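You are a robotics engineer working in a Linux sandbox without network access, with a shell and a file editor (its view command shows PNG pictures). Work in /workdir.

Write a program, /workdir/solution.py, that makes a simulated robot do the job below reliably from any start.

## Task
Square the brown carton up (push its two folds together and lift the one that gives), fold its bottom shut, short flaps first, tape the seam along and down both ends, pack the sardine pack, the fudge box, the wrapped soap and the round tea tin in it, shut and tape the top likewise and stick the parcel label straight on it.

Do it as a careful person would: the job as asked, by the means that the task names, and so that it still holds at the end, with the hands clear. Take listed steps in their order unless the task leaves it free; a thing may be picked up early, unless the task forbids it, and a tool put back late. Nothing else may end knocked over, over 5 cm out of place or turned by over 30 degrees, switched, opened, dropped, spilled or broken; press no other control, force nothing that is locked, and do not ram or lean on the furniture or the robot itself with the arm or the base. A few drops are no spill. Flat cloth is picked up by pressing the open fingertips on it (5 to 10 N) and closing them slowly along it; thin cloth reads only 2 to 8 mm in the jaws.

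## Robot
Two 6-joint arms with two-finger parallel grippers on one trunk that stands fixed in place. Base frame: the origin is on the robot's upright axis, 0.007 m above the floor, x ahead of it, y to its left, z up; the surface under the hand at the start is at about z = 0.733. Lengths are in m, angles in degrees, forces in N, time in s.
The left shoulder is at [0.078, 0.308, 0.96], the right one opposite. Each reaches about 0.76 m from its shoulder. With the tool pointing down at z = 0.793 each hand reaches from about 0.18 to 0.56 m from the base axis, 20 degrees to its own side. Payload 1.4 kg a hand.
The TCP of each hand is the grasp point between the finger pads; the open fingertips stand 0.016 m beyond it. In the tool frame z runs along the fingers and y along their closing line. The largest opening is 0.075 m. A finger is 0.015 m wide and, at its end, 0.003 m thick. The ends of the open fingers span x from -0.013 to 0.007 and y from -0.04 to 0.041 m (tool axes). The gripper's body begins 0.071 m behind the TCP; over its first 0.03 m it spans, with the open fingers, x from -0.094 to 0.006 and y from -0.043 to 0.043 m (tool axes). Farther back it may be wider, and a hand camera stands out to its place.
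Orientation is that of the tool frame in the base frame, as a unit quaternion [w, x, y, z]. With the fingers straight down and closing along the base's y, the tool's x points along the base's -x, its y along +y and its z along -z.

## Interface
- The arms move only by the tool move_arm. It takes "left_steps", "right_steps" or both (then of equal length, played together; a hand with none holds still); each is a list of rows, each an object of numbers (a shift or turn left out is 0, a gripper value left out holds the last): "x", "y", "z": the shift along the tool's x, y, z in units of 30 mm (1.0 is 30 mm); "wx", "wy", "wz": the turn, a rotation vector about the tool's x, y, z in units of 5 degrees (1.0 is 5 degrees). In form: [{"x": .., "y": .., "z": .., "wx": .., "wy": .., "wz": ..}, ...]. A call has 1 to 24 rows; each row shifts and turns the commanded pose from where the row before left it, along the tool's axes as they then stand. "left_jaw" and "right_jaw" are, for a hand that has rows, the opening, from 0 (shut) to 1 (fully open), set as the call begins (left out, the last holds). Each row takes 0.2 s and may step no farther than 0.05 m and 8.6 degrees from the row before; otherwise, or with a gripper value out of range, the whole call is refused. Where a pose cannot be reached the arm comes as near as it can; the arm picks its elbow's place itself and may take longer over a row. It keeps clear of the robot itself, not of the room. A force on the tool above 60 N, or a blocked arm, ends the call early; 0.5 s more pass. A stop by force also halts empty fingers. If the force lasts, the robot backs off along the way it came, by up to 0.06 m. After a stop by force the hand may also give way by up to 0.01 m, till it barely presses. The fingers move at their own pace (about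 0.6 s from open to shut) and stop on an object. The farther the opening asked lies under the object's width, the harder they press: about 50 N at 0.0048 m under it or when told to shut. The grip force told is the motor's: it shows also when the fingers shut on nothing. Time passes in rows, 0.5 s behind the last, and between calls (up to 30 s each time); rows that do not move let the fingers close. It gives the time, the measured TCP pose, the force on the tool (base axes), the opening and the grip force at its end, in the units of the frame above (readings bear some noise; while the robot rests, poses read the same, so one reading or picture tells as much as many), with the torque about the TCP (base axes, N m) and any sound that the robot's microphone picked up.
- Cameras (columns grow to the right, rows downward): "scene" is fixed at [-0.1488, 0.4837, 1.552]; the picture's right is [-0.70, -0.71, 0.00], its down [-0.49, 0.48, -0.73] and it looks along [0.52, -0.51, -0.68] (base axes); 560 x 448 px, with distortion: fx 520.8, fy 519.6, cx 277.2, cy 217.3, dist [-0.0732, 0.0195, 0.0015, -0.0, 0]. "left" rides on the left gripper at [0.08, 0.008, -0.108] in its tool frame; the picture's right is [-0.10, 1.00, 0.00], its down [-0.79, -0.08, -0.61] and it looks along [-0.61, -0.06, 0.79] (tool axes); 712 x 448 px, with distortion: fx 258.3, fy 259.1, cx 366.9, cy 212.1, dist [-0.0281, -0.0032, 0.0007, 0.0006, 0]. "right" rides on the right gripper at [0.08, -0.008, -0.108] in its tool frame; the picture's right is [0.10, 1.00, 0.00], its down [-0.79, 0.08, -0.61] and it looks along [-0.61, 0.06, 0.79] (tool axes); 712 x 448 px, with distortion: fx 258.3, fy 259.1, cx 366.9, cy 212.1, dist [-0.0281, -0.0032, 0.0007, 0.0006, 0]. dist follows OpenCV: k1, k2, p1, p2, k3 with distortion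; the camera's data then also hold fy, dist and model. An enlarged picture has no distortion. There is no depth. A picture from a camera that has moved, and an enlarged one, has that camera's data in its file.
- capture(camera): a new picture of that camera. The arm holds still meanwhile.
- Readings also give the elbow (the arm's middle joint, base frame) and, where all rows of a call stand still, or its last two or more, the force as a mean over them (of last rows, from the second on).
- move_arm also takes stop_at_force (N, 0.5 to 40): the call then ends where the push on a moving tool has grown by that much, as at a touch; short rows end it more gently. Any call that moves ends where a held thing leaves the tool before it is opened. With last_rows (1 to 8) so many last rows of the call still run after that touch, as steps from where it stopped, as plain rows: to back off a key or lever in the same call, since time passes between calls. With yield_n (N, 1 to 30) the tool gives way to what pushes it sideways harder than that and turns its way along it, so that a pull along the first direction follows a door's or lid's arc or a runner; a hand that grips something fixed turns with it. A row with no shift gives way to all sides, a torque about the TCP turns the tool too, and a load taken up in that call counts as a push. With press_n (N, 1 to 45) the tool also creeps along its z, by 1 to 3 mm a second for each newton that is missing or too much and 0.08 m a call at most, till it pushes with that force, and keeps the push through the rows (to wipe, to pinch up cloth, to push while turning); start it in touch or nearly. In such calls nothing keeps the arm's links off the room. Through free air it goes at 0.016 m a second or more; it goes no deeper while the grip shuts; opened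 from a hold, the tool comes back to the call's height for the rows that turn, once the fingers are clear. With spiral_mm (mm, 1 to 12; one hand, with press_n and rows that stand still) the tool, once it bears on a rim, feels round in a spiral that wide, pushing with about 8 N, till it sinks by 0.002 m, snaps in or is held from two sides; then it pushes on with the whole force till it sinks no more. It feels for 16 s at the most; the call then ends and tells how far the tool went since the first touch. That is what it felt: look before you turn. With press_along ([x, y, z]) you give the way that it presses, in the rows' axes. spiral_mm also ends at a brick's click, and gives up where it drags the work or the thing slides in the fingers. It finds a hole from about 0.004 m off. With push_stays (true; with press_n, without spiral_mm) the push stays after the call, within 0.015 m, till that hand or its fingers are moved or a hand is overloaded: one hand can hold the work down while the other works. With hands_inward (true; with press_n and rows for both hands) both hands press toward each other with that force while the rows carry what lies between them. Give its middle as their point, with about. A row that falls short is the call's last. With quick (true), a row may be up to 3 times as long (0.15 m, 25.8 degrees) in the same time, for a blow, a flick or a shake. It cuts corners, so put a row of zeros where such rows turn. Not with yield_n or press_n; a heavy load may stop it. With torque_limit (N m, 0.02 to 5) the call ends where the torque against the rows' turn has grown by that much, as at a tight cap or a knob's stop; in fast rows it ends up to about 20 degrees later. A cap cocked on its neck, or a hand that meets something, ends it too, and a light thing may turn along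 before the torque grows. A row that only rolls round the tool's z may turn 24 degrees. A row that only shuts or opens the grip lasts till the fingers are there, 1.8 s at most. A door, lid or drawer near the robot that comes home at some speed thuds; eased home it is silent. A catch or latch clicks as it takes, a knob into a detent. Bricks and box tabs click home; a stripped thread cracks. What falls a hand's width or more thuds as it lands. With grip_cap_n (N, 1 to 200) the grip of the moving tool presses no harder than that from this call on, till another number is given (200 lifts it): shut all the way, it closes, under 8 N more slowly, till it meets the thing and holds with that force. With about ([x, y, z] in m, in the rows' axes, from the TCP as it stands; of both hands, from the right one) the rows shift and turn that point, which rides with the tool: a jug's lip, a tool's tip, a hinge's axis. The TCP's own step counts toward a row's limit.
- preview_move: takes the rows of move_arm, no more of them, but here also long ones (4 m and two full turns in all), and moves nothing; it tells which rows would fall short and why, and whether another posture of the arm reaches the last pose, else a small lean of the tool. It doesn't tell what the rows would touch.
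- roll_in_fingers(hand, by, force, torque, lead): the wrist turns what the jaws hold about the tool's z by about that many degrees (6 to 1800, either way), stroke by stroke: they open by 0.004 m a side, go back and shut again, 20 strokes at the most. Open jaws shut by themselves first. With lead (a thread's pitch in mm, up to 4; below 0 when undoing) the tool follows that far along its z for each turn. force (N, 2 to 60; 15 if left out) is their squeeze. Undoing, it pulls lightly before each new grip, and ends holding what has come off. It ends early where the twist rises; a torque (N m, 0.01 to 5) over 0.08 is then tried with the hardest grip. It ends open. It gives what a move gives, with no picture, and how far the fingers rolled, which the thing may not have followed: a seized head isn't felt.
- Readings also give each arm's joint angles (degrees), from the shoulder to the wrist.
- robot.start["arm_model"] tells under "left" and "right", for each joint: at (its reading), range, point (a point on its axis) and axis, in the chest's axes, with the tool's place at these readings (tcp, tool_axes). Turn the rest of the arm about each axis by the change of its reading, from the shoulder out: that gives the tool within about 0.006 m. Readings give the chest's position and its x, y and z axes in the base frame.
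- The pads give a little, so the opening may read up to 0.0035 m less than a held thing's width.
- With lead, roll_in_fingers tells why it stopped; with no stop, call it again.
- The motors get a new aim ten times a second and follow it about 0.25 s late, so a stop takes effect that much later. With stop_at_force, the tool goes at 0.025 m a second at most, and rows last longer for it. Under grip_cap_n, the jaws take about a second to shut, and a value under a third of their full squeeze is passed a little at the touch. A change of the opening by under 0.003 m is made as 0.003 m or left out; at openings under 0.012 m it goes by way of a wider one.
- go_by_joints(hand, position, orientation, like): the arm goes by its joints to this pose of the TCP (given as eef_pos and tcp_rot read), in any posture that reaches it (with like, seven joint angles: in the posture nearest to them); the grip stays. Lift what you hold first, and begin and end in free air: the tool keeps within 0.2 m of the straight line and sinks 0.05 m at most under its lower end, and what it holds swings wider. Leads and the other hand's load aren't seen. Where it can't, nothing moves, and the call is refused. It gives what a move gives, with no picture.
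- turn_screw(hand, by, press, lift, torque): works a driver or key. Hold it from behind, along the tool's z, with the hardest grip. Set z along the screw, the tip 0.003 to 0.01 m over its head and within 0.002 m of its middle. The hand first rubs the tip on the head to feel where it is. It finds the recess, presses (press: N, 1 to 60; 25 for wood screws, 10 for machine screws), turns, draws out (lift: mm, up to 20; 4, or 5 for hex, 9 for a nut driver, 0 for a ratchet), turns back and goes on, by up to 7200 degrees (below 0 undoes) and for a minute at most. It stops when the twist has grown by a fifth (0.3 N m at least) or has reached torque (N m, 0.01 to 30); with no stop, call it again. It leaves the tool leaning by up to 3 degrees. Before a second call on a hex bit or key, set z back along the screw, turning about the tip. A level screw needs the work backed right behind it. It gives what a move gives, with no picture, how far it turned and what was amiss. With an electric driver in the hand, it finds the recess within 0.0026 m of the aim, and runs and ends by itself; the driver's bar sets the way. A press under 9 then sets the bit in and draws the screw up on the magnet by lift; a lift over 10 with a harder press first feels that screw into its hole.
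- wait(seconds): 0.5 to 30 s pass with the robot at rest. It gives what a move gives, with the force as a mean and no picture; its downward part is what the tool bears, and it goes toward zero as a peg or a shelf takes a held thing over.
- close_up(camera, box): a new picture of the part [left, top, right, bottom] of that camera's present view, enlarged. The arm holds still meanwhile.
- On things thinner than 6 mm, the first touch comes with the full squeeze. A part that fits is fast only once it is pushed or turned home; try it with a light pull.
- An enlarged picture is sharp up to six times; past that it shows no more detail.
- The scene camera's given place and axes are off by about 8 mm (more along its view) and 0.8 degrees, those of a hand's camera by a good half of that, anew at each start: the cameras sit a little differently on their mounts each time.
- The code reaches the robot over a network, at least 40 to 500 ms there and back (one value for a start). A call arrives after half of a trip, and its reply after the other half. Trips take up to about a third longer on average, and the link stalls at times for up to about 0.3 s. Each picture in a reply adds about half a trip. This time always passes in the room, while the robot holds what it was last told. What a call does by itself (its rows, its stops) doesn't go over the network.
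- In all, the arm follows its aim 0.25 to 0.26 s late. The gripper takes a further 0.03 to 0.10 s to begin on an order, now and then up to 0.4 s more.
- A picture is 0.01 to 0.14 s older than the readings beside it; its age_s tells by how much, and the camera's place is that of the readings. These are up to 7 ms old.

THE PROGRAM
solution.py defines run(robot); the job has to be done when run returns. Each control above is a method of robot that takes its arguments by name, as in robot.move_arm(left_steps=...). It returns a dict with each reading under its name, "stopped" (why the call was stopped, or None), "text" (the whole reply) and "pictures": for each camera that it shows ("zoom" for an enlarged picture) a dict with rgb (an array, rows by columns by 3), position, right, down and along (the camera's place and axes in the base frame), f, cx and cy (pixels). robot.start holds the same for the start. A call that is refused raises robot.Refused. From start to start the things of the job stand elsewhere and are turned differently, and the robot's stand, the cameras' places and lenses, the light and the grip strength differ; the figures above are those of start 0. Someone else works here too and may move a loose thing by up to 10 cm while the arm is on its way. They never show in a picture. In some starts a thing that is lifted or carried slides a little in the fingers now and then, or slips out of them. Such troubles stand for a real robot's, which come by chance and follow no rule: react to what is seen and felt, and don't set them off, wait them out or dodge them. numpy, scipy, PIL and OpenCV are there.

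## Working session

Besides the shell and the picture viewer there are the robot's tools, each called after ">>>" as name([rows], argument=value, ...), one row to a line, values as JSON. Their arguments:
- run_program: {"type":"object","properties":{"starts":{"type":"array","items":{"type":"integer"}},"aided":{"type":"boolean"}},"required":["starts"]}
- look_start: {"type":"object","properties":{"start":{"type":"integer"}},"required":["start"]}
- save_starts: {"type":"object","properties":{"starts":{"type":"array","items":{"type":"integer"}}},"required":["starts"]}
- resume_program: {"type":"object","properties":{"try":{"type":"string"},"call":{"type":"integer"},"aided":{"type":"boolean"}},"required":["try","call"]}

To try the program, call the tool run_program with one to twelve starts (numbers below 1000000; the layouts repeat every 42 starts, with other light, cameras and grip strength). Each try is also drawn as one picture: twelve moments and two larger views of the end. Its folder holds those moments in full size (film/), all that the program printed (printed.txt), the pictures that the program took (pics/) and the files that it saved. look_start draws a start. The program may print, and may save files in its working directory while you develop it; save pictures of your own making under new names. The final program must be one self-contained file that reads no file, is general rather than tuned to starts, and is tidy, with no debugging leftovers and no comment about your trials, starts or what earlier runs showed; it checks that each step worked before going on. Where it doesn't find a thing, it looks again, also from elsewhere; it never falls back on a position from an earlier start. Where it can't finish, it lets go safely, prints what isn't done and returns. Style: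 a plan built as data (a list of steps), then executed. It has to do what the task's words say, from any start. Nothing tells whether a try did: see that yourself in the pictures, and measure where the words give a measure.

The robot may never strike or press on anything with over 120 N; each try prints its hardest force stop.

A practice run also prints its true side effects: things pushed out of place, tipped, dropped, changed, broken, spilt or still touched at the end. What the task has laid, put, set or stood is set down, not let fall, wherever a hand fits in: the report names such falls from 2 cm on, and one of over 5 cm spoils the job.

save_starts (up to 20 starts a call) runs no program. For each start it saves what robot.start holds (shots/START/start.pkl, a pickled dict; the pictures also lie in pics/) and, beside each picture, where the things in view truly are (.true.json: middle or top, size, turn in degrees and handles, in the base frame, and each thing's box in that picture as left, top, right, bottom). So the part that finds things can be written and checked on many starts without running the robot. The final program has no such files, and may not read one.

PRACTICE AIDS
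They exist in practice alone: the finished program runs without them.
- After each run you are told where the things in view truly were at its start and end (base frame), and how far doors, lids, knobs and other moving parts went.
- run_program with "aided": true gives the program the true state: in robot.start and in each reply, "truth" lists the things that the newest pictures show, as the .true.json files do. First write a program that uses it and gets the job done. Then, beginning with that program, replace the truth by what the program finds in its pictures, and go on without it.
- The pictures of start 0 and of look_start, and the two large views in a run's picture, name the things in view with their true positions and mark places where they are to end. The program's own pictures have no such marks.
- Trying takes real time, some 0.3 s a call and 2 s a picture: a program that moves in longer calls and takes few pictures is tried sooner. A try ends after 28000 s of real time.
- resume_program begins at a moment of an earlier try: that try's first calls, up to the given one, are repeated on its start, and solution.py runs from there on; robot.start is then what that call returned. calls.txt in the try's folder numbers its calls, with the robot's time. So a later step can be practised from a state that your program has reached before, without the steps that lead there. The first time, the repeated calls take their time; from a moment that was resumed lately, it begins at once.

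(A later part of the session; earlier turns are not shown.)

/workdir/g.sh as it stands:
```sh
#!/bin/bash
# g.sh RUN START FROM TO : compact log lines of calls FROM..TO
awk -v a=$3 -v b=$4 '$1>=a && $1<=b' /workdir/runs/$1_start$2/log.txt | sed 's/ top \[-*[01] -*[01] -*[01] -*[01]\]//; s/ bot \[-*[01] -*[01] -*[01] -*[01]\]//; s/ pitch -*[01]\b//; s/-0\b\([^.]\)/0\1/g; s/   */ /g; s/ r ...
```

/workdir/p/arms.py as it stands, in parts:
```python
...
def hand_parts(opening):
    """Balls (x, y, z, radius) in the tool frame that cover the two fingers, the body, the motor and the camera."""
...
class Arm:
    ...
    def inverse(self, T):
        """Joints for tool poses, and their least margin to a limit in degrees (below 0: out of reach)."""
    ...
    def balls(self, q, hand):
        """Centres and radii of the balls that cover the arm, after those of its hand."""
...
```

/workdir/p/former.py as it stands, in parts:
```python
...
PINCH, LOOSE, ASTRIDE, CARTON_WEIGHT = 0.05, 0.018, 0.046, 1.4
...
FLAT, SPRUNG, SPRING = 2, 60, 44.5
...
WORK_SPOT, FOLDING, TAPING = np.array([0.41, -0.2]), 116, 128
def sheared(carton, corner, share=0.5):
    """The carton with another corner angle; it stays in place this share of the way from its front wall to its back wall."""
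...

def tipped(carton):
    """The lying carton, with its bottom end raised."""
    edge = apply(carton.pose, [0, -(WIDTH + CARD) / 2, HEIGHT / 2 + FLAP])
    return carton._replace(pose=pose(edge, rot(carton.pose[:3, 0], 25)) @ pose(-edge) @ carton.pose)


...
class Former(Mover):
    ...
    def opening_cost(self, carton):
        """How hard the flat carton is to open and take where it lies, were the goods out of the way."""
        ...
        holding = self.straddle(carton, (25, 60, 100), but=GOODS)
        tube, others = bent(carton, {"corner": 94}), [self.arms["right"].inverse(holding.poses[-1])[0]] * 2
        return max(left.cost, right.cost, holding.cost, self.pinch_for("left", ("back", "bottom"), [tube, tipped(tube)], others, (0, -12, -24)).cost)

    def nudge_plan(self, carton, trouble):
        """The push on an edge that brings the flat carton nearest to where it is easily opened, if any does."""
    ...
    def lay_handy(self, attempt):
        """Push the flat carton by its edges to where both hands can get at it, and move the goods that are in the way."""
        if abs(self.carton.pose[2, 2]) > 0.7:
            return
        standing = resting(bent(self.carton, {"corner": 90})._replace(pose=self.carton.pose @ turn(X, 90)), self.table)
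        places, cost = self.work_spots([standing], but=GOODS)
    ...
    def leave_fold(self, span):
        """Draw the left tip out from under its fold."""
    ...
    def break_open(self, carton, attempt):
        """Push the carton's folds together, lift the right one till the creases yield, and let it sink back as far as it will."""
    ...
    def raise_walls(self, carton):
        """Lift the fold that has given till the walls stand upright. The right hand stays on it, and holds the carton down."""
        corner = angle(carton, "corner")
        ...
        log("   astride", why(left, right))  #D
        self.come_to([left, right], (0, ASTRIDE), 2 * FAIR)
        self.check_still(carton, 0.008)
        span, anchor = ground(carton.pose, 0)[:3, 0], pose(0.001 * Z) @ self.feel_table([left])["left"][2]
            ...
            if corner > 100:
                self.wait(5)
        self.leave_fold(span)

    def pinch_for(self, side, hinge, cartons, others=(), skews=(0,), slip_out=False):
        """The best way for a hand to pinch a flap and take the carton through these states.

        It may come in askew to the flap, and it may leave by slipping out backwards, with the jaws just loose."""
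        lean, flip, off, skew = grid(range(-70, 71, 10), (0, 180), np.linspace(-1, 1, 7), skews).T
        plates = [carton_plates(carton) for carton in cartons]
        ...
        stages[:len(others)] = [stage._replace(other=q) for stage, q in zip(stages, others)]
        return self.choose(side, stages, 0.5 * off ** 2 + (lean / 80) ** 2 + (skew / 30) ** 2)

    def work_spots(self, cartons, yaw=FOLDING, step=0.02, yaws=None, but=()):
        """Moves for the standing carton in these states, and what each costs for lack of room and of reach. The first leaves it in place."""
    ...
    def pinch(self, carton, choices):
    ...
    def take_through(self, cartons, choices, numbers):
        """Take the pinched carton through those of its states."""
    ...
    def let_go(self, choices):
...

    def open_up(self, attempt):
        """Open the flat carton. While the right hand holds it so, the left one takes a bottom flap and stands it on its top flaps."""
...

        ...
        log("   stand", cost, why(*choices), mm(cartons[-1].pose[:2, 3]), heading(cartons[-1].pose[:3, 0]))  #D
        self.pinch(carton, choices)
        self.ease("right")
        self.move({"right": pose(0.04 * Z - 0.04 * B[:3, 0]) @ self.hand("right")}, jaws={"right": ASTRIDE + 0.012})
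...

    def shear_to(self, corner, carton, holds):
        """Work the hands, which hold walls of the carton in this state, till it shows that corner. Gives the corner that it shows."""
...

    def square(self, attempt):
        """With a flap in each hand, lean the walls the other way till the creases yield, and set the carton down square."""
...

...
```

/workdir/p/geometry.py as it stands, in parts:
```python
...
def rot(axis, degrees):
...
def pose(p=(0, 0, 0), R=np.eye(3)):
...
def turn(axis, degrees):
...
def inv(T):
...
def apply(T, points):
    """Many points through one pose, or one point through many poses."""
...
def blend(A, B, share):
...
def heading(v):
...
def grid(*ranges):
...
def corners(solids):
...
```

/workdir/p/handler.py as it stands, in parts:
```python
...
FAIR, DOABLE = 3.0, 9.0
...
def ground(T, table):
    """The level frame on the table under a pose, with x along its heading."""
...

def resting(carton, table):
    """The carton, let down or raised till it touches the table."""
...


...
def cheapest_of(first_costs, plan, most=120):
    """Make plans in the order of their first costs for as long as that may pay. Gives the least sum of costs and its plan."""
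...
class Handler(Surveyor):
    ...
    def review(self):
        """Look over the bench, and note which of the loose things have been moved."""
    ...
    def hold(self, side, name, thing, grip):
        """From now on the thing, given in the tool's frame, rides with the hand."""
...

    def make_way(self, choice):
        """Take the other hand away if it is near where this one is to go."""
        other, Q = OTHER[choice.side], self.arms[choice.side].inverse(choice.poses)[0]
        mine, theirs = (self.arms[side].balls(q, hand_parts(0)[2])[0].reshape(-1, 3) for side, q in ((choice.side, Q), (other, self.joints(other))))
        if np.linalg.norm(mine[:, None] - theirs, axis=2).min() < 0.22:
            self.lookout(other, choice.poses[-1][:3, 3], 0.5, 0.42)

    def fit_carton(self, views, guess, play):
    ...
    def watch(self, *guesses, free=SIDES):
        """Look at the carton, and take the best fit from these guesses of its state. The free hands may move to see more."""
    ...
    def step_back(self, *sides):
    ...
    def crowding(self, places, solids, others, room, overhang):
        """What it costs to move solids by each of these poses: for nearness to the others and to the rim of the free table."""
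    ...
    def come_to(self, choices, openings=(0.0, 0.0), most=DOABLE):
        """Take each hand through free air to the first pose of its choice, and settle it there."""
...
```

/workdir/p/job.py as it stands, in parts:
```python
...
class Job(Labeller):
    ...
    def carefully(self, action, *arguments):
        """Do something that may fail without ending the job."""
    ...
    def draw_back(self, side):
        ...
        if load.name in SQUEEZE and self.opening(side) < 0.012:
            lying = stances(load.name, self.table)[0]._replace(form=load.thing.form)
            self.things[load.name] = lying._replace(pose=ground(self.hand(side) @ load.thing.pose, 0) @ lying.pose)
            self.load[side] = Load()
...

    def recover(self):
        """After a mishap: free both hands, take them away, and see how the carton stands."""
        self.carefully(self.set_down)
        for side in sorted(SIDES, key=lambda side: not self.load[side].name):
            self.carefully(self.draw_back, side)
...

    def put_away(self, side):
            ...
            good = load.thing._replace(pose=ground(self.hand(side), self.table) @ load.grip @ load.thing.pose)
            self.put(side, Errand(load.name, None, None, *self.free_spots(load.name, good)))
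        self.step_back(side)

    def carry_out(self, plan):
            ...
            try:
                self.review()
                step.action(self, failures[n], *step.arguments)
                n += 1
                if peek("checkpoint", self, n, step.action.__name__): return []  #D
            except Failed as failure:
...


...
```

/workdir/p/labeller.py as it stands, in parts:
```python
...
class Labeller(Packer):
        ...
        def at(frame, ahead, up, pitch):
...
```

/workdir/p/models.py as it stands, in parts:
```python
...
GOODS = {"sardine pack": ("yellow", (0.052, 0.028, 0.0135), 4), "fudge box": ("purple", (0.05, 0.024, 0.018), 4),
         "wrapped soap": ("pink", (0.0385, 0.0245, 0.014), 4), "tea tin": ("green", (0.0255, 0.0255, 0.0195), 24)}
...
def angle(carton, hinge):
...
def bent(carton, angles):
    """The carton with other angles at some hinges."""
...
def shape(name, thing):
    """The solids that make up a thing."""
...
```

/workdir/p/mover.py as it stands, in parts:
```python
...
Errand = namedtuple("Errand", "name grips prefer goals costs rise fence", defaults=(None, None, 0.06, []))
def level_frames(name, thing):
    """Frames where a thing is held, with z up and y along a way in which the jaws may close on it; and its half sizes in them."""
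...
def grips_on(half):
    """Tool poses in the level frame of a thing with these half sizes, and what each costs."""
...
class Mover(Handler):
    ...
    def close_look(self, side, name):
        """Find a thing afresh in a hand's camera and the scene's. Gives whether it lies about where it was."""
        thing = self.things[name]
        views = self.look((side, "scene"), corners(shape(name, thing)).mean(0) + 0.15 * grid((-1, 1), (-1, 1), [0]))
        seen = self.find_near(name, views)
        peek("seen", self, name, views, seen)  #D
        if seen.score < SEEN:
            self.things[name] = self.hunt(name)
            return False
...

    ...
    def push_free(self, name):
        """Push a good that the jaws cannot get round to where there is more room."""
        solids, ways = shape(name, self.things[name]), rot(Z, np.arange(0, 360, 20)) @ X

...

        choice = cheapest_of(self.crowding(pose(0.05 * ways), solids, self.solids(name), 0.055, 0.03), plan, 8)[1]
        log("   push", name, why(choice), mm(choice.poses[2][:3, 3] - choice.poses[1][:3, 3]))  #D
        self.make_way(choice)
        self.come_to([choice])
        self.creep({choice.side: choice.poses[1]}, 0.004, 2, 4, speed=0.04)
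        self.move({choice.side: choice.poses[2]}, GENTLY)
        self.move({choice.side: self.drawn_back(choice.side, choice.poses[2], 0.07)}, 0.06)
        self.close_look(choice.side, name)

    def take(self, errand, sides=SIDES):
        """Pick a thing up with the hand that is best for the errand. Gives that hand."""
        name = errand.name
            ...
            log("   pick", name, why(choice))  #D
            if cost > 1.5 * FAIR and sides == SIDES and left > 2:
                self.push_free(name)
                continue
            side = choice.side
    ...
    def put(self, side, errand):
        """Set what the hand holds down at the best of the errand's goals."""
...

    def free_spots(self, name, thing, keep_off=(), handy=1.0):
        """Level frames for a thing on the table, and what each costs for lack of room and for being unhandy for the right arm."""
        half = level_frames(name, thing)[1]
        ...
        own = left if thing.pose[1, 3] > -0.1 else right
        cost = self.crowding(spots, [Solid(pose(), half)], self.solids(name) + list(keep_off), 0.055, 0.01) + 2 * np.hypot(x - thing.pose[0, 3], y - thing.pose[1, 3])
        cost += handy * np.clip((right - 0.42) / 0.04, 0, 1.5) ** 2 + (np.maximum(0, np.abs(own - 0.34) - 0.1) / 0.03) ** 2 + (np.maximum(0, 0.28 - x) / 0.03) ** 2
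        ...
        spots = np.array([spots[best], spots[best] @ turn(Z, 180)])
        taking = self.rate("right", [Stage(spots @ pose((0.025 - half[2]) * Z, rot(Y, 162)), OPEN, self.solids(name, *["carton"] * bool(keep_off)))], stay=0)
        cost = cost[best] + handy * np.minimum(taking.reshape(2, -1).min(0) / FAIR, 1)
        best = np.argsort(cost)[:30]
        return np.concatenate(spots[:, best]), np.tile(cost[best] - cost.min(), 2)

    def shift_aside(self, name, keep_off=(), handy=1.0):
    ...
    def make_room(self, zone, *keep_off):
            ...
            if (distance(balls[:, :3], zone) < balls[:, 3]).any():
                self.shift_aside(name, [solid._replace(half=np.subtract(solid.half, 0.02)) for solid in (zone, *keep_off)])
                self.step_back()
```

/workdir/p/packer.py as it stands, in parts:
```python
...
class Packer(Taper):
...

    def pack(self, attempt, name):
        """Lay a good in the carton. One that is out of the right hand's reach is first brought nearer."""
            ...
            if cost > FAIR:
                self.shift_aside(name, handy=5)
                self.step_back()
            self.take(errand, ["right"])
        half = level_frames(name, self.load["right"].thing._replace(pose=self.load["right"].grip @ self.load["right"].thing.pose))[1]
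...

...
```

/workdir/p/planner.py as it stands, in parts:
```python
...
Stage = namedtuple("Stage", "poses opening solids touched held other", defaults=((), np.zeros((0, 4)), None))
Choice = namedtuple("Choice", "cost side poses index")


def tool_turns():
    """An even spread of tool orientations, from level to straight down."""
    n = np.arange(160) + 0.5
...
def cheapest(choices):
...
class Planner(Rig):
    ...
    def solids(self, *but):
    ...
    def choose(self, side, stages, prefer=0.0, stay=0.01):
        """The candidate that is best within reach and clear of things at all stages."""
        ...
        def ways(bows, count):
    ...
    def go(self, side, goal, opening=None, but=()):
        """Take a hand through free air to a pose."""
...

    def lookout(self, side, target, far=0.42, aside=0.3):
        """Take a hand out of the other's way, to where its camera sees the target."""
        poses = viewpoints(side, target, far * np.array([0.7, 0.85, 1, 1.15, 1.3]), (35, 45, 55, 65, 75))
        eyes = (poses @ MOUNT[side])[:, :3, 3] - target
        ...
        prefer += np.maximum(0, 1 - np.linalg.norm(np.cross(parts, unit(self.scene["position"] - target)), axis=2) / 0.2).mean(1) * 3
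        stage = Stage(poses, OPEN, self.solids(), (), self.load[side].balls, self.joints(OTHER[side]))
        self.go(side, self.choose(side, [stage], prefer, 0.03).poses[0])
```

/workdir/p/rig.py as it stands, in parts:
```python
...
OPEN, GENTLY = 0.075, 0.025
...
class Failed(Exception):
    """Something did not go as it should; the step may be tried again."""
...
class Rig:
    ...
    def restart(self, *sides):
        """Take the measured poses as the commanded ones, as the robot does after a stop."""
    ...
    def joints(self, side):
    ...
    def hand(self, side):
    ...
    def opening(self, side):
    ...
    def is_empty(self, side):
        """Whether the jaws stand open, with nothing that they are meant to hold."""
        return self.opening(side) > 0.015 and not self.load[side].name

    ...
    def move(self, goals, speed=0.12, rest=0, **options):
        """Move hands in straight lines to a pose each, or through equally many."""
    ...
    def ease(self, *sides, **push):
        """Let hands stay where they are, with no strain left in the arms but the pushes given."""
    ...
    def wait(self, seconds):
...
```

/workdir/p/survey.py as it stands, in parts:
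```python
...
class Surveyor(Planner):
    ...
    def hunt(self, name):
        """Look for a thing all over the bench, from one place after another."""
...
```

```bash
cd /workdir && cat sub.py && cat > /tmp/e.py <<'E'
from sub import *
f='p/former.py'
sub(f,('''def tipped(carton):
    """The lying carton, with its bottom end raised."""
    edge = apply(carton.pose, [0, -(WIDTH + CARD) / 2, HEIGHT / 2 + FLAP])
    return carton._replace(pose=pose(edge, rot(carton.pose[:3, 0], 25)) @ pose(-edge) @ carton.pose)
''','''def lying(carton):
    return abs(carton.pose[2, 2]) < 0.7


def tipped(carton):
    """The lying carton, with its bottom end raised."""
    edge = apply(carton.pose, [0, -(WIDTH + CARD) / 2, HEIGHT / 2 + FLAP])
    return carton._replace(pose=pose(edge, rot(carton.pose[:3, 0], 25)) @ pose(-edge) @ carton.pose)
'''),
('''        tube, others = bent(carton, {"corner": 94}), [self.arms["right"].inverse(holding.poses[-1])[0]] * 2
        return max(left.cost, right.cost, holding.cost, self.pinch_for("left", ("back", "bottom"), [tube, tipped(tube)], others, (0, -12, -24)).cost)
''','''        standing = self.stand_plan(bent(carton, {"corner": 94}), self.arms["right"].inverse(holding.poses[-1])[0], but=GOODS, most=2)[1]
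        return max(choice.cost for choice in (left, right, holding, standing))
'''),
('''others=(), skews=(0,), slip_out=False):''','''others=(), alone=False, slip_out=False):'''),
('''        It may come in askew to the flap, and it may leave by slipping out backwards, with the jaws just loose."""
        lean, flip, off, skew = grid(range(-70, 71, 10), (0, 180), np.linspace(-1, 1, 7), skews).T''',
'''        Alone, it must hold the carton over its middle, or that swings down. It may leave by slipping out backwards, with the jaws just loose."""
        lean, flip, off, skew = grid(range(-70, 71, 10), (0, 180), np.linspace(-1, 1, 7), (0, -12, -24) if alone else [0]).T'''),
('''        return self.choose(side, stages, 0.5 * off ** 2 + (lean / 80) ** 2 + (skew / 30) ** 2)
''','''        lever = at[:, 0] - apply(inv(flaps[-1].pose), sheared(cartons[-1], 90).pose[:3, 3])[0]
        return self.choose(side, stages, 0.5 * off ** 2 + (lean / 80) ** 2 + (skew / 30) ** 2 + alone * (lever / 0.07) ** 4)
'''),
('''        if abs(self.carton.pose[2, 2]) > 0.7:
            return
        standing''','''        if not lying(self.carton):
            return
        standing'''),
('''        """Lift the fold that has given till the walls stand upright. The right hand stays on it, and holds the carton down."""''',
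'''        """Lift the fold that has given till the walls stand upright, if the hands can get at it. The right hand stays on it, and holds the carton down."""'''),
('''        self.come_to([left, right], (0, ASTRIDE), 2 * FAIR)
''','''        if max(left.cost, right.cost) > 2 * FAIR:
            return False
        self.come_to([left, right], (0, ASTRIDE))
'''),
('''                self.wait(5)
        self.leave_fold(span)
''','''                self.wait(5)
        self.leave_fold(span)
        self.step_back("left")
        if not 70 < angle(self.watch(*[bent(self.carton, {"corner": a}) for a in (94, 60, 30)], free=["left"]), "corner") < 115:
            raise Failed("the walls did not stay upright")
        return True
'''))
cut(f,'    def open_up(','    def shear_to(','''    def stand_plan(self, carton, holder=None, attempt=0, but=(), most=60):
        """How a hand can take the open carton by a bottom flap and stand it where there is room: its states, and the hand's way.

        If the right arm holds it at first, with the joints given, that falls to the left hand."""
        corner = angle(carton, "corner")
        first, slack = (tipped(carton), min(corner, SPRUNG)) if lying(carton) else (resting(carton, self.table + 0.03), corner)
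        standing = resting(carton._replace(pose=carton.pose @ turn(X, 90 * lying(carton))), self.table)
        places, cost = self.work_spots([sheared(standing, slack, 1)], FOLDING, 0.04, range(58, 150, 15), but)
        sides, others = (SIDES, ()) if holder is None else (["left"], [holder] * 2)

        def plan(n):
            way = [resting(carton._replace(pose=P), self.table + 0.05) for P in blend(first.pose, places[n] @ standing.pose, np.array([0.3, 0.65, 1]))]
            way = [sheared(c, slack + share * (corner - slack), 1) for c, share in zip([first, *way], (0.45, 0.3, 0.15, 0))]
            cartons = [carton, *way, resting(way[-1], self.table)]
            choice = cheapest(self.pinch_for(side, (wall, "bottom"), cartons, others, True) for side in sides for wall in LONG[:2 - lying(carton)])
            return choice.cost + sum(self.crowding(pose()[None], shape("carton", c), self.solids("carton", *but), 0.02, 1)[0] for c in way[1:3]), (cartons, choice)

        return cheapest_of(cost + np.random.default_rng(attempt).uniform(0, 0.7, len(cost)), plan, most)[1]

    def stand(self, carton, attempt, held=False):
        """Stand the carton on its top flaps where there is room. If it is held, the right hand lets go once the left one has it."""
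        cartons, choice = self.stand_plan(carton, self.joints("right") if held else None, attempt)
        log("   stand", why(choice), mm(cartons[-1].pose[:2, 3]), heading(cartons[-1].pose[:3, 0]))  #D
        if held:
            self.pinch(carton, [choice])
            self.ease("right")
            self.move({"right": pose(0.04 * Z - 0.04 * carton.pose[:3, 0]) @ self.hand("right")}, jaws={"right": ASTRIDE + 0.012})
        self.make_way(choice, [solid for c in cartons for solid in shape("carton", c)])
        if not held:
            self.pinch(carton, [choice])
        self.take_through(cartons, [choice], range(1, 6))
        self.let_go([choice])
        return self.watch(*[sheared(self.carton, angle(self.carton, "corner") + more, 1) for more in (0, -10, 25)])

    def open_up(self, attempt):
        """Open the flat carton, and stand it up."""
        if lying(self.watch()):
            if angle(self.carton, "corner") < 14:
                self.break_open(self.carton, attempt)
            held = self.raise_walls(self.carton)
            self.stand(self.carton, attempt, held)

''')
cut(f,'    def square(','        self.pinch(carton, choices)\n        self.take_through(cartons, choices, (1, 2, 3))','''    def square_plan(self, carton, way, attempt):
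        """How both hands can lean the walls this way and set the carton down square where there is room: its states, the walls that they hold, and their ways."""
        states = [sheared(carton, a) for a in (90, 90 + way * (SPRING + 2), 90)]
        places, cost = self.work_spots(states[:2])

        def plan(n):
            cartons = [carton, carton] + [c._replace(pose=places[n] @ c.pose) for c in states + states[:1]]
            cartons[1:-1], found = [resting(c, self.table + 0.015) for c in cartons[1:-1]], []
            for first in LONG:
                left = self.pinch_for("left", (first, "bottom"), cartons)
                for second in sorted(set(WALLS) - {first}) if left.cost < DOABLE else ["left"]:
                    right = self.pinch_for("right", (second, "bottom"), cartons, self.arms["left"].inverse(left.poses)[0])
                    found.append((left.cost + right.cost + 1.5 * (second in SHORT), (cartons, (first, second), [left, right])))
            return cheapest(found)

        return cheapest_of(cost + np.random.default_rng(attempt).uniform(0, 0.5, len(cost)), plan, 4)[1]

    def square(self, attempt):
        """With a flap in each hand, lean the walls the other way till the creases yield, and set the carton down square."""
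        carton = self.watch()
        way, cost = np.sign(90 - angle(carton, "corner")), self.work_spots([carton])[1]
        if abs(angle(carton, "corner") - 90) < 2 and cost[0] < cost.min() + 2:
            return
        cartons, walls, choices = self.square_plan(carton, way, attempt)
        if max(c.cost for c in choices) > 2 * FAIR:
            carton = self.stand(carton, attempt)
            cartons, walls, choices = self.square_plan(carton, way, attempt)
        log("   true", walls, why(*choices), mm(cartons[-1].pose[:2, 3]), heading(cartons[-1].pose[:3, 0]))  #D
''')
sub('p/handler.py',('''    def make_way(self, choice):
        """Take the other hand away if it is near where this one is to go."""
        other, Q = OTHER[choice.side], self.arms[choice.side].inverse(choice.poses)[0]
        mine, theirs = (self.arms[side].balls(q, hand_parts(0)[2])[0].reshape(-1, 3) for side, q in ((choice.side, Q), (other, self.joints(other))))
        if np.linalg.norm(mine[:, None] - theirs, axis=2).min() < 0.22:
            self.lookout(other, choice.poses[-1][:3, 3], 0.5, 0.42)
''','''    def make_way(self, choice, solids=()):
        """Take the other hand away if it is near where this one is to go, or where these solids will be."""
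        other, Q = OTHER[choice.side], self.arms[choice.side].inverse(choice.poses)[0]
        passed = np.vstack([self.arms[choice.side].balls(Q, HAND_ENDS)[0].reshape(-1, 3), *[corners([solid]) for solid in solids]])
        if self.nearness(other, self.joints(other), passed) < 0.2:
            self.lookout(other, choice.poses[-1][:3, 3], 0.5, 0.42, passed)
'''))
sub('p/planner.py',('''    def lookout(self, side, target, far=0.42, aside=0.3):
        """Take a hand out of the other's way, to where its camera sees the target."""
''','''    def nearness(self, side, Q, points):
        """How near the arm comes to the points, at one joint vector or many."""
        return KDTree(points).query(self.arms[side].balls(Q, HAND_ENDS)[0])[0].min(-1)

    def lookout(self, side, target, far=0.42, aside=0.3, keep_off=None):
        """Take a hand out of the other's way, and away from any points given, to where its camera sees the target."""
'''),
('''        stage = Stage(poses, OPEN, self.solids(), (), self.load[side].balls, self.joints(OTHER[side]))
        self.go(side, self.choose(side, [stage], prefer, 0.03)''','''        if keep_off is not None:
            prefer += (np.maximum(0, 0.2 - self.nearness(side, Q[fair], keep_off)) / 0.04) ** 2
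        stage = Stage(poses, OPEN, self.solids(), (), self.load[side].balls, self.joints(OTHER[side]))
        self.go(side, self.choose(side, [stage], prefer, 0.03)'''),
('''Choice = namedtuple("Choice", "cost side poses index")
''','''Choice = namedtuple("Choice", "cost side poses index")

# A hand's tips, the corners of its body and its camera.
HAND_ENDS = np.vstack([[*TIP, 0], hand_parts(0)[2], hand_parts(0)[4][-1]])
'''))
sub('p/job.py',("lying = stances","fallen = stances"),("lying._replace(pose=ground(self.hand(side) @ load.thing.pose, 0) @ lying.pose)","fallen._replace(pose=ground(self.hand(side) @ load.thing.pose, 0) @ fallen.pose)"))
E
PYTHONPATH=. python3 /tmp/e.py; head -12 p/geometry.py; grep -n "lying" p/*.py | grep -v former | cut -c1-150
```

```text
def sub(path,*pairs):
    path='/workdir/'+path; s=open(path).read()
    for a,b in pairs:
        assert a in s,(path,a); s=s.replace(a,b)
    open(path,'w').write(s)
def cut(path,a,b,new=''):
    path='/workdir/'+path; s=open(path).read(); i=s.index(a); j=s.index(b,i) if b else len(s); open(path,'w').write(s[:i]+new+s[j:])
import itertools
import math
from collections import namedtuple

import cv2
import numpy as np
from scipy.optimize import least_squares
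from scipy.spatial.transform import Rotation

from trace_dev import log, mm, peek, why, WHYS  #D

# ---------------------------------------------------------------- geometry
```

```bash
cd /workdir && sed -i 's/^from scipy.spatial.transform import Rotation/from scipy.spatial import KDTree\nfrom scipy.spatial.transform import Rotation/' p/geometry.py && grep -E " (see|seen) carton|FAILED" runs/090_start1/log.txt | sed -n '/FAILED/,$p' | cut -c1-110 | sed -n 2,4p; grep -E "STEP" runs/090_start9/log.txt; cat > t/st1.py <<'E'
from dry import *
from job import *
import time
j=from_ck(Job,'090_start1/ck0106.pkl'); j.restart(*SIDES); j.step_back()
c0=j.carton
for x,y,yaw,c in ((473,-173,63,55),(473,-173,63,41),(430,-150,80,45),(430,-300,80,45),(500,-100,100,50),(380,-100,60,50),(550,-200,50,50)):
    ca=bent(c0,{'corner':c})._replace(pose=pose([x/1e3,y/1e3,c0.pose[2,3]],rot(Z,yaw)@rot(X,90))); j.things['carton']=ca; t=time.time()
    cs,ch=j.stand_plan(ca); log(x,y,yaw,c,why(ch,over=0),mm(cs[-1].pose[:2,3]),heading(cs[-1].pose[:3,0]),time.time()-t)
for r,n in ((9,51),(1,106)):
    j=from_ck(Job,f'090_start{r}/ck{n:04d}.pkl'); j.restart(*SIDES); t=time.time(); c=j.opening_cost(j.carton); log(r,c,time.time()-t)
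    t=time.time(); p=j.nudge_plan(j.carton,c); log(p is not None,time.time()-t)
import glob
f=sorted(glob.glob('/workdir/runs/090_start9/ck*'))[2]
j=from_ck(Job,f[14:]); j.restart(*SIDES); t=time.time(); cs,ch=j.stand_plan(j.carton); log(why(ch,over=0),mm(cs[-1].pose[:2,3]),heading(cs[-1].pose[:3,0]),time.time()-t)
j.things['carton']=cs[-1]; log(why(*j.square_plan(cs[-1],1,0)[2]))
E
cd t && python3 st1.py
```

```text
207   seen carton 0.74/0.74 346 [474 -175 89] yaw 64 roll 91 pitch 0 c 43 top [-1 -1 2 2] bot [2 -12 0 -1] ERR
244   seen carton 0.75/0.75 453 [473 -173 90] yaw 63 roll 91 pitch 0 c 43 top [-1 -2 2 2] bot [4 -12 1 0] ERR 
244 FAILED open_up the left hand lacks reach or room (open_up:311 raise_walls:241 come_to:171)
45 STEP 1 calibrate | sim 83 wall 112 cpu 26
51 STEP 2 lay_handy | sim 83 wall 129 cpu 28
157 STEP 2 lay_handy | sim 262 wall 345 cpu 72
163 STEP 3 open_up | sim 262 wall 352 cpu 74
189 STEP 3 open_up | sim 313 wall 389 cpu 88
216 STEP 3 open_up | sim 349 wall 424 cpu 100
241 STEP 3 open_up | sim 373 wall 456 cpu 112
473 -173 63 55 ((left 1.73 margin 15 lack [0 0 0.1 0.1 0.1 0.1 0.1 0] q [-52 32 49 -67 -36 78])) [361 -190] 118 3.1
473 -173 63 41 ((left 2.16 margin 9 lack [0.1 0 0.1 0.1 0.1 0.1 0.1 0] q [-57 40 45 -72 -32 76])) [366 -170] 118 4.66
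430 -150 80 45 ((right 7.9 margin 5 lack [0.9 1.1 1.1 1.1 1.1 1.1 1.1 0] q [60 46 26 82 -54 49])) [364 -175] 118 6.2
430 -300 80 45 ((left 7.86 margin 12 lack [1.2 0 0.6 0.6 0.6 0.6 0.6 0] q [-77 52 11 -52 5 68])) [364 -175] 118 5.96
500 -100 100 50 ((left 2.57 margin 6 lack [0 0 0.1 0.1 0.1 0.1 0.1 0] q [-69 42 31 -61 16 66])) [334 -234] 148 5.61
380 -100 60 50 ((left 9.09 margin 6 lack [1.3 0.7 0 0 0 0 0 0] q [-69 18 79 -80 -3 75])) [374 -114] 148 5.24
550 -200 50 50 ((left 1.16 margin 17 lack [0 0 0.1 0.1 0.1 0.1 0.1 0] q [-38 47 29 -64 -62 91])) [387 -146] 133 2.29
9 11.9 0.338
   nudge [1.23] 0.0429 left 0.37 [447 -119] 81.8
True 1.22
1 1.37 0.286
   nudge [3.44] -2.24 right 0.0942 [436 -205] 77.4
True 0.883
((right 0.38 margin 18 lack [0 0 0 0 0 0 0 0] q [21 18 -20 66 31 -43])) [479 -158] 73 1.17
((left 2.54 margin 4 lack [0 0.4 0.2 0 0.3 0 0 0] q [-36 47 -56 71 -55 54]) (r 0.8))
```

```bash
cd /workdir && W=250 ./g.sh 090 5 671 805; python3 sh.py 090 5 3 1 677 709 764 
```

```text
671 see 0.79/0.79 538 [439 -202 51] yaw 114 c 87 top [1 1 -2 0] ERR [-1 -2 -3] -0.3 [-1 -1 1 -2 -1 0 0 0 0]
671 STEP 11 turn_over | sim 981 wall 1114 cpu 116
677 see 0.80/0.80 538 [438 -202 50] yaw 114 c 87 top [0 1 -2 0] ERR [-1 -2 -4] -0.3 [-1 -1 1 -2 -1 0 0 0 0]
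680 sardine pack 51.4
680 pick sardine ((l 0.4))
685 seen sardine 0.90/0.90 101 [446 189 14] -42 ERR [0 -1 -2] -0.7 [-0.01]
690 gripped sardine 49 52 9
691 lifted 49 8.6
694 held sardine 0.838 83 [-1 0 0] [0 0 0] (ERR [2 -1 -1])
694 put sardine ((l 0.1)) [450 200 756]
698 down 16 [5 -1 5] [0 0 1]
699 down 0 [1 -1 0] [0 0 -4]
704 seen sardine 0.89/0.89 96 [451 199 13] -45 ERR [0 -1 -3] -0.3 [-0.02]
706 pick sardine ((right 57.6 margin -26 lack [0 1.2] q [44 79 -76 78 12 90]))
709 FAILED the right hand lacks reach or room (pack:71 take:102 come_to:171)
712 at failure TRUE [440 -200 54] yaw 114 c 88
723 see 0.81/0.81 526 [438 -202 51] yaw 114 c 87 top [0 1 -2 0] ERR [-2 -2 -3] -0.4 [-1 -1 0 -2 -1 0 0 0 0]
729 see 0.81/0.81 527 [438 -202 49] yaw 114 c 87 top [0 1 -2 0] ERR [-2 -2 -5] -0.4 [-1 -1 0 -2 -1 0 0 0 0]
731 seen sardine 0.01/0.07 84 [416 -149 21] 21 ERR [-35 -349 5] 66.1 [-0.02]
734 sardine pack 57.6
734 pick sardine ((l 0.1))
738 seen sardine 0.84/0.84 107 [449 199 13] -46 ERR [-2 -1 -3] -0.9 [-0.02]
744 gripped sardine 48 51 8.3
745 lifted 48 9.2
748 held sardine 0.858 57 [-2 0 -2] [0 -1 0] (ERR [0 -1 -3])
748 put sardine ((l 0)) [450 200 756]
753 down 16 [5 -2 3] [0 0 1]
754 down 0 [1 1 2] [0 0 -2]
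759 seen sardine 0.85/0.85 93 [451 198 12] -45 ERR [0 -1 -4] -0.2 [-0.02]
761 pick sardine ((right 56.4 margin -25 lack [0 1.2] q [44 79 -76 78 12 90]))
764 FAILED the right hand lacks reach or room (pack:71 take:102 come_to:171)
767 at failure TRUE [440 -200 54] yaw 114 c 88
778 see 0.82/0.82 525 [438 -202 51] yaw 114 c 87 top [0 1 -2 0] ERR [-2 -2 -3] -0.4 [-1 -1 1 -2 -1 0 0 0 0]
784 see 0.81/0.81 524 [438 -202 50] yaw 114 c 87 top [0 1 -2 0] ERR [-2 -2 -4] -0.4 [-1 -1 1 -2 -1 0 0 0 0]
786 seen sardine 0.01/0.05 84 [429 -131 21] 46 ERR [-22 -330 5] -89.5 [-0.02]
789 sardine pack 56.4
789 pick sardine ((l 0.2))
793 seen sardine 0.84/0.84 104 [450 198 12] -46 ERR [-1 -1 -4] -0.6 [-0.02]
798 gripped sardine 48 51 8.7
799 call move_arm stopped in row 6 (left hand): the held thing left the tool; the commanded pose is now the measured one ()
799 FAILED stopped in row 6 (left hand): the held thing left the tool; the commanded pose is now the measured one (pack:69 shift_aside:164 take:119 move:180 play:158)
802 at failure TRUE [440 -200 54] yaw 114 c 88
[677, 704, 759]
```

View /workdir/v/a.png

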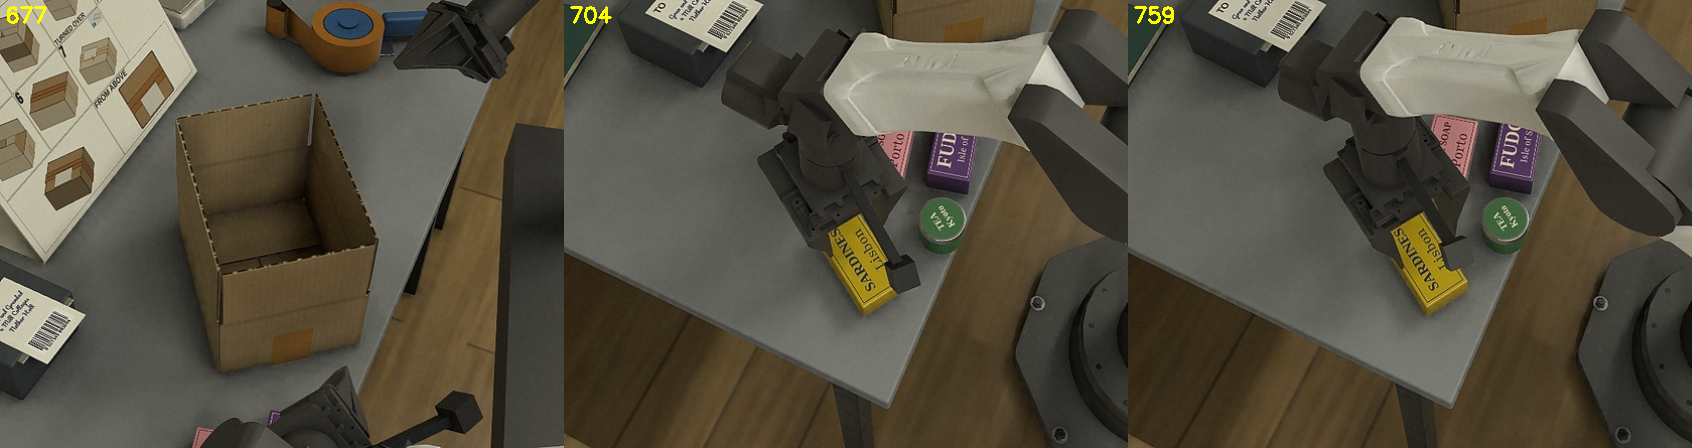

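```bash
cd /workdir && cat > t/fs1.py <<'E'
from dry import *
from job import *
j=from_ck(Job,'090_start5/ck0671.pkl'); j.restart(*SIDES); name='sardine pack'
for k,t in j.things.items(): log(k,mm(t.pose[:2,3]),heading(t.pose[:3,0]))
log(mm(j.free))
T=dict(j.things)
for gone in (None,*list(GOODS)[1:]):
    j.things={k:v for k,v in T.items() if k!=gone}
    s,c=j.free_spots(name,j.things[name],handy=5); log(gone,[(mm(a[:2,3]),heading(a[:3,0]),b) for a,b in zip(s[:4],c)])
E
cd t; python3 fs1.py; cd ..; W=230 ./g.sh 090 10 860 1012 | grep -v " see \|down"
```

```text
carton [439 -202] 114
leaflet [668 -378] -14.8
feeder [689 -35] -16.8
sardine pack [447 190] -41.2
fudge box [376 48] 89.7
wrapped soap [451 76] -90.3
tea tin [375 152] -124
tape gun [519 -700] 16.8
[786 -3 592 135 428 240 395 201 221 -735 225 -756 359 -747 463 -728 615 -583]
None (([375 -50] 45 0) ([450 200] 135 0.102) ([500 175] 135 0.658) ([375 -50] 0 0.667))
fudge box (([375 0] 45 0) ([375 0] 135 0.0674) ([375 -25] 45 0.881) ([375 0] 90 1.83))
wrapped soap (([475 75] 45 0) ([475 50] 45 0.166) ([475 50] 0 0.573) ([475 75] 0 1.05))
tea tin (([425 200] 45 0) ([450 200] 135 0.0888) ([450 200] 0 0.258) ([375 -50] 45 0.345))
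864 seen soap 0.80/0.80 58 [380 2 13] -136 ERR [7 2 -2] 0 [-0.03]
871 gripped soap 50 49 11.6
872 call move_arm stopped in row 6 (right hand): the held thing left the tool; the commanded pose is now the measured one ()
872 FAILED stopped in row 6 (right hand): the held thing left the tool; the commanded pose is now the measured one (pack:71 take:119 move:180 play:158)
875 at failure TRUE [413 -202 53] yaw 119 c 88
876 call move_arm stopped in row 1 (right hand): the held thing left the tool; the commanded pose is now the measured one ()
876 AND stopped in row 1 (right hand): the held thing left the tool; the commanded pose is now the measured one
895 FAILED the soap slipped out of the jaws (pack:77 check_held:77)
898 at failure TRUE [413 -202 53] yaw 119 c 88
916 seen soap 0.03/0.12 44 [362 -91 22] 24 ERR [-4 -83 7] -19.6 [-0.03]
916 seen sardine 0.69/0.69 77 [480 -224 22] 120 ERR [3 1 0] 0 [0]
916 seen fudge 0.73/0.73 90 [427 -130 27] 118 ERR [2 -1 2] -0.7 [-0.03]
919 soap 16.1
919 pick soap ((right 16 margin 46 lack [1.5 1.9] q [7 15 31 31 -8 69]))
919 push soap ((right 6.13 margin 46 lack [1.2 1.2 1.2] q [8 23 28 24 -1 -72])) [-49 41 0]
925 lag [-45 23 -39] [2 4 -17]
925 FAILED the right hand was held up (pack:69 shift_aside:164 take:98 push_free:87 move:180 play:167)
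928 at failure TRUE [409 -182 53] yaw 116 c 88 top [1 0 8 1]
946 seen soap 0.10/0.26 27 [294 -73 22] 122 ERR [-72 -65 7] 78.1 [-0.03]
946 seen sardine 0.71/0.71 77 [471 -207 21] 115 ERR [5 2 -1] 0.6 [0]
946 seen fudge 0.66/0.66 77 [428 -102 25] 118 ERR [5 7 0] 3.6 [-0.04]
949 soap 12.7
949 pick soap ((right 12.3 margin 22 lack [1.5 1.6] q [23 15 36 29 -11 -95]))
949 push soap ((right 6.82 margin 45 lack [1.2 1.3 1.2] q [14 18 40 12 -23 -14])) [-11 63 0]
949 route right harm 0.409 worst 0.169 ends [0 0 0 0 0 0 0 0 0 0 0 0 0 0 0 0 0 0 0 0 0 0 0 0 0 0 0 0 0 0 0 0 0 0 0 0 0 0 0 0 0 0 0 0 0 0 0 0 0 1.18 1.07 0.817 0.615 0.367 0.3 0.3 0.3 0.3 0.3 0.3 0.3 0.777 0.796 1.02 1.06 1.24 1.18
958 seen soap 0.00/0.02 2 [417 -245 14] 118 ERR [57 -259 -1] -86 [-0.03]
961 seen soap 0.78/0.78 75 [358 16 14] 23 ERR [-2 2 -1] -0.5 [-0.03]
961 pick soap ((r 0.2))
966 seen soap 0.81/0.81 58 [365 13 14] 23 ERR [5 -1 -1] -0.9 [-0.03]
970 gripped soap 50 49 12.1
971 lifted 50 12
974 held soap 0.7 57 [0 0 -3] [0 0 0] (ERR [4 2 0])
974 put soap ((r 0)) [450 -400 754]
984 seen soap 0.84/0.84 110 [452 -399 13] 0 ERR [2 -2 -2] 0.4 [-0.02]
986 pick soap ((r 0.2))
990 seen soap 0.85/0.85 112 [452 -399 13] 0 ERR [2 -2 -1] 0.5 [-0.02]
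994 gripped soap 50 49 12.2
995 lifted 50 11.4
998 held soap 0.818 62 [1 0 -3] [0 1 0] (ERR [3 -2 2])
1004 held soap 0.879 55 [0 0 -1] [0 -1 0] (ERR [4 -1 1])
1008 FAILED the right hand lacks reach or room (pack:76 come_to:171)
1011 at failure TRUE [374 -180 53] yaw 112 c 89 top [2 34 1 -1]
1011 LEFT ()
```

```bash
cd /workdir && cat > /tmp/e.py <<'E'
from sub import *
sub('p/former.py',('''def lying(carton):
    return abs(carton.pose[2, 2]) < 0.7


''',''))
sub('p/handler.py',('''def resting(''','''def lying(carton):
    return abs(carton.pose[2, 2]) < 0.7


def resting('''))
sub('p/mover.py',('''def free_spots(self, name, thing, keep_off=(), handy=1.0):
        """Level frames for a thing on the table, and what each costs''','''def free_spots(self, name, thing, keep_off=(), handy=1.0, but=None):
        """Level frames for a thing on the table, the best first, and what each costs'''),
('self.solids(name) + list(keep_off), 0.055','self.solids(name, but) + list(keep_off), 0.055'),
('self.solids(name, *["carton"] * bool(keep_off))','self.solids(name, but, *["carton"] * lying(self.carton))'),
('np.tile(cost[best] - cost.min(), 2)\n','''np.tile(cost[best], 2)

    def setting_down(self, name, thing, keep_off=(), handy=1.0):
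        """The errand of setting a good on a free spot."""
        spots, costs = self.free_spots(name, thing, keep_off, handy)
        return Errand(name, *grips_on(level_frames(name, thing)[1]), spots, costs - costs[0])
'''),
('''        thing = self.things[name]
        errand = Errand(name, *grips_on(level_frames(name, thing)[1]), *self.free_spots(name, thing, keep_off, handy))
        side = self.take(errand)
        self.put(side, errand)
        self.close_look(side, name)
''','''        errand = self.setting_down(name, self.things[name], keep_off, handy)
        side = self.take(errand)
        self.put(side, errand)
        self.close_look(side, name)
        self.step_back()
'''),
('''for solid in (zone, *keep_off)])
                self.step_back()
''','''for solid in (zone, *keep_off)])
'''),
('''to where there is more room."""
        solids, ways''','''to where there is more room. Gives whether that could be done."""
        solids, ways'''),
('''mm(choice.poses[2][:3, 3] - choice.poses[1][:3, 3]))  #D
''','''mm(choice.poses[2][:3, 3] - choice.poses[1][:3, 3]))  #D
        if choice.cost > 1.5 * FAIR:
            return False
'''),
('''        self.close_look(choice.side, name)

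    def take''','''        self.close_look(choice.side, name)
        return True

    def take'''),
('''left > 2:
                self.push_free(name)
                continue''','''left > 2 and self.push_free(name):
                continue'''))
sub('p/job.py',('Errand(load.name, None, None, *self.free_spots(load.name, good))','self.setting_down(load.name, good)'),
('''        self.carefully(self.set_down)
''','''        self.carefully(self.wait, 2)
        self.carefully(self.set_down)
'''))
sub('p/rig.py',('''        """Whether the jaws stand open, with nothing that they are meant to hold."""
        return self.opening(side) > 0.015 and not self.load[side].name''','''        """Whether the jaws stand open or shut, with nothing that they are meant to hold."""
        return not (0.0005 < self.opening(side) < 0.015 or self.load[side].name or self.load[side].weight)'''))
sub('p/packer.py',('''    def pack(self, attempt, name):''','''    def bring_near(self, name):
        """Set a good where the right hand can take it. If other goods fill that part of the table, one of them is moved first."""
        thing = self.things[name]
        offers = [(costs[0] + 6 * (other != name), spots[0], other) for other in GOODS if other not in self.packed
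                  for spots, costs in [self.free_spots(name, thing, (), 5, other)]]
        spot, other = cheapest(offers)[1:]
        log("   offers", [(o[2], o[0]) for o in offers])  #D
        if other != name:
            self.shift_aside(other, [Solid(spot, level_frames(name, thing)[1])])
        self.shift_aside(name, handy=5)

    def pack(self, attempt, name):'''),
('''            self.review()
            errand''','''            self.review()
            if attempt:
                self.things[name] = self.hunt(name)
            errand'''),
('''                self.shift_aside(name, handy=5)
                self.step_back()
            self.take(errand, ["right"])''','''                self.bring_near(name)
            self.take(errand, ["right"])'''))
E
PYTHONPATH=. python3 /tmp/e.py; sed -n 55,90p p/survey.py; W=230 ./g.sh 090 5 324 360;  W=230 ./g.sh 090 10 608 675
```

```text
            scales = [np.linalg.inv(np.linalg.cholesky(doubt)) for _, _, doubt in measures]

            def placed(v):
                return pose(carton.pose[:3, 3] + v[-4:-1], rot(Z, v[-1]) @ carton.pose[:3, :3])

            def misses(v):
                rows = np.array([S @ offset(trimmed_eye(shot, v), placed(v) @ eye) for S, (shot, eye, _) in zip(scales, measures)])
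                return np.r_[v[:-4] / TRIM_SPREAD, (rows / (1 + (rows ** 2).sum(1, keepdims=True) / 12) ** 0.35).ravel()]

            solution = least_squares(misses, np.r_[self.trim, np.zeros(4)], x_scale=np.r_[TRIM_SPREAD, 0.01, 0.01, 0.01, 1], ftol=1e-3)
            self.set_trim(solution.x[:-4], np.linalg.inv(solution.jac[:, :-4].T @ solution.jac[:, :-4]))
            self.table += solution.x[-2]
            self.things["carton"] = carton = carton._replace(pose=placed(solution.x))
        self.things["leaflet"] = Thing(pose((self.table - first_table) * Z) @ self.things["leaflet"].pose)
        log("trim", mm(self.trim), "table", mm(self.table), "chi", (solution.fun[len(TRIM_SPREAD):].reshape(-1, 6) ** 2).sum(1).round(), len(shots))  #D
        return ((solution.fun[len(TRIM_SPREAD):].reshape(-1, 6) ** 2).sum(1) < 12).sum() / len(shots)

    def overview(self, attempt):
        """Raise both hands, look over the bench, and give the three shots."""
        target = np.array([0.45, (-0.2, -0.35, -0.05)[attempt % 3], self.table])
        for side in SIDES:
            self.lookout(side, target, 0.55, 0.25 - 0.1 * (attempt % 2))
        shots = [self.shoot(camera) for camera in CAMERAS]
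        for shot in shots:
            self.greys[shot.camera].append(View(shot.picture, pose(), None).grey)
        return shots

    def calibrate(self, attempt):
        self.set_trim(0 * TRIM_SPREAD, np.diag(TRIM_SPREAD ** 2))
        self.things, self.aim = {}, {side: self.joints(side) for side in SIDES}
        shots = self.overview(attempt)
        views = [self.view(shot) for shot in shots]
        seen = search("carton", views, stances("carton", self.table), BENCH, self.blockers(), lift=0.008)
        peek("seen", self, "carton", views, seen)  #D
        level, B = stances("carton", self.table)[0], seen.thing.pose
        carton = level._replace(pose=pose(B[:3, 3], rot(Z, heading(B[:3, 0])) @ level.pose[:3, :3]))
324 see 0.86/0.86 669 [435 -227 134] yaw 120 roll -179 c 86 top [1 2 0 0] bot [30 -2 31 0] ERR [1 -4 -4] -0.6
324 STEP 5 crease_short | sim 535 wall 557 cpu 54
330 see 0.86/0.86 671 [435 -227 133] yaw 120 roll -179 c 86 bot [30 -2 30 0] ERR [1 -5 -5] -0.6
330 short ((l 1.2) (r 0.8))
336 see 0.83/0.83 552 [436 -223 135] yaw 120 c 86 top [1 2 0 2] bot [29 -2 31 -1] ERR [1 -1 -4] -0.4 [0 0 0 0 2 0 -1 1 -1]
340 push 1 3.5 (([2 -1 3] [1 -2 -2]) ([3 -6 7] [-2 1 0]))
342 push 2 2.45 (([1 -6 0] [1 -3 -3]) ([-1 3 -2] [-1 2 -2]))
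343 (56 56) TRUE [436 -226 138] yaw 121 c 87 top [1 2 0 0] bot [58 -1 52 0]
345 push 3 3.14 (([3 -6 0] [1 -3 -4]) ([-1 2 -2] [-1 1 -3]))
347 push 4 3.68 (([4 -9 -7] [2 -5 -7]) ([-1 4 -5] [0 1 -5]))
349 (81 81) TRUE [436 -227 138] yaw 121 c 87 top [1 2 0 0] bot [77 -1 76 -1]
351 push 5 5.04 (([3 -9 -13] [3 -6 -11]) ([-2 3 -10] [0 1 -8]))
354 push 5 7.21 (([3 -10 -10] [3 -5 -15]) ([-3 3 -8] [1 0 -10]))
357 lag [6 -10 55] [-1 1 -5]
357 FAILED fold_short the left hand was held up (fold_short:173 push_flaps:126 creep:185 move:180 play:167)
360 at failure TRUE [436 -227 138] yaw 121 c 88 top [1 2 0 0] bot [147 -2 115 -2]
608 STEP 9 tape | sim 872 wall 997 cpu 93
614 held tape gun 0.588 242 [2 1 -5] [-1 -1 0] (ERR [7 -1 1] roller [7 1 -1])
614 put tape gun ((right 3.59 margin 18 lack [0 0 0] q [-42 57 -28 60 20 97])) [509 -549 769]
620 down 16 [-2 1 -1] [-1 0 -1]
621 down 0 [0 0 -2] [0 0 -3]
626 seen tape gun 0.72/0.72 130 [669 -450 30] 41 ERR [1 -3 1] 0.2 []
626 gun is off by 94 40.2
626 pick tape gun ((r 0.2))
632 seen tape gun 0.60/0.60 151 [669 -449 30] 41 ERR [1 -2 1] 0.1 []
636 gripped tape gun 22 22 57.9
637 lifted 22 58
640 held tape gun 0.532 124 [-1 1 4] [0 1 -1] (ERR [5 1 0] roller [5 1 -2])
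640 put tape gun ((r 0)) [513 -596 769]
644 down 16 [-2 1 -11] [-1 0 -1]
645 FAILED return_gun the tape gun did not get down to its place (return_gun:69 put:141)
648 at failure TRUE [415 -196 137] yaw 132 c 88
659 see 0.66/0.66 365 [416 -199 137] yaw 131 c 89 top [2 0 0 1] ERR [1 -2 0] -0.7 [1 2 0 0 0 0 0 0 0]
665 held tape gun 0.43 171 [1 0 0] [0 -3 0] (ERR [0 4 -4] roller [-4 4 -2])
665 put tape gun ((r 1.4)) [493 -586 769]
669 down 16 [-1 1 -3] [0 0 -1]
670 down 0 [-3 2 -1] [-1 1 -2]
675 seen tape gun 0.63/0.63 191 [681 -622 34] 0 ERR [3 -7 5] -1.4 []
675 gun is off by 18 2.05
675 STEP 10 return_gun | sim 955 wall 1107 cpu 99
```

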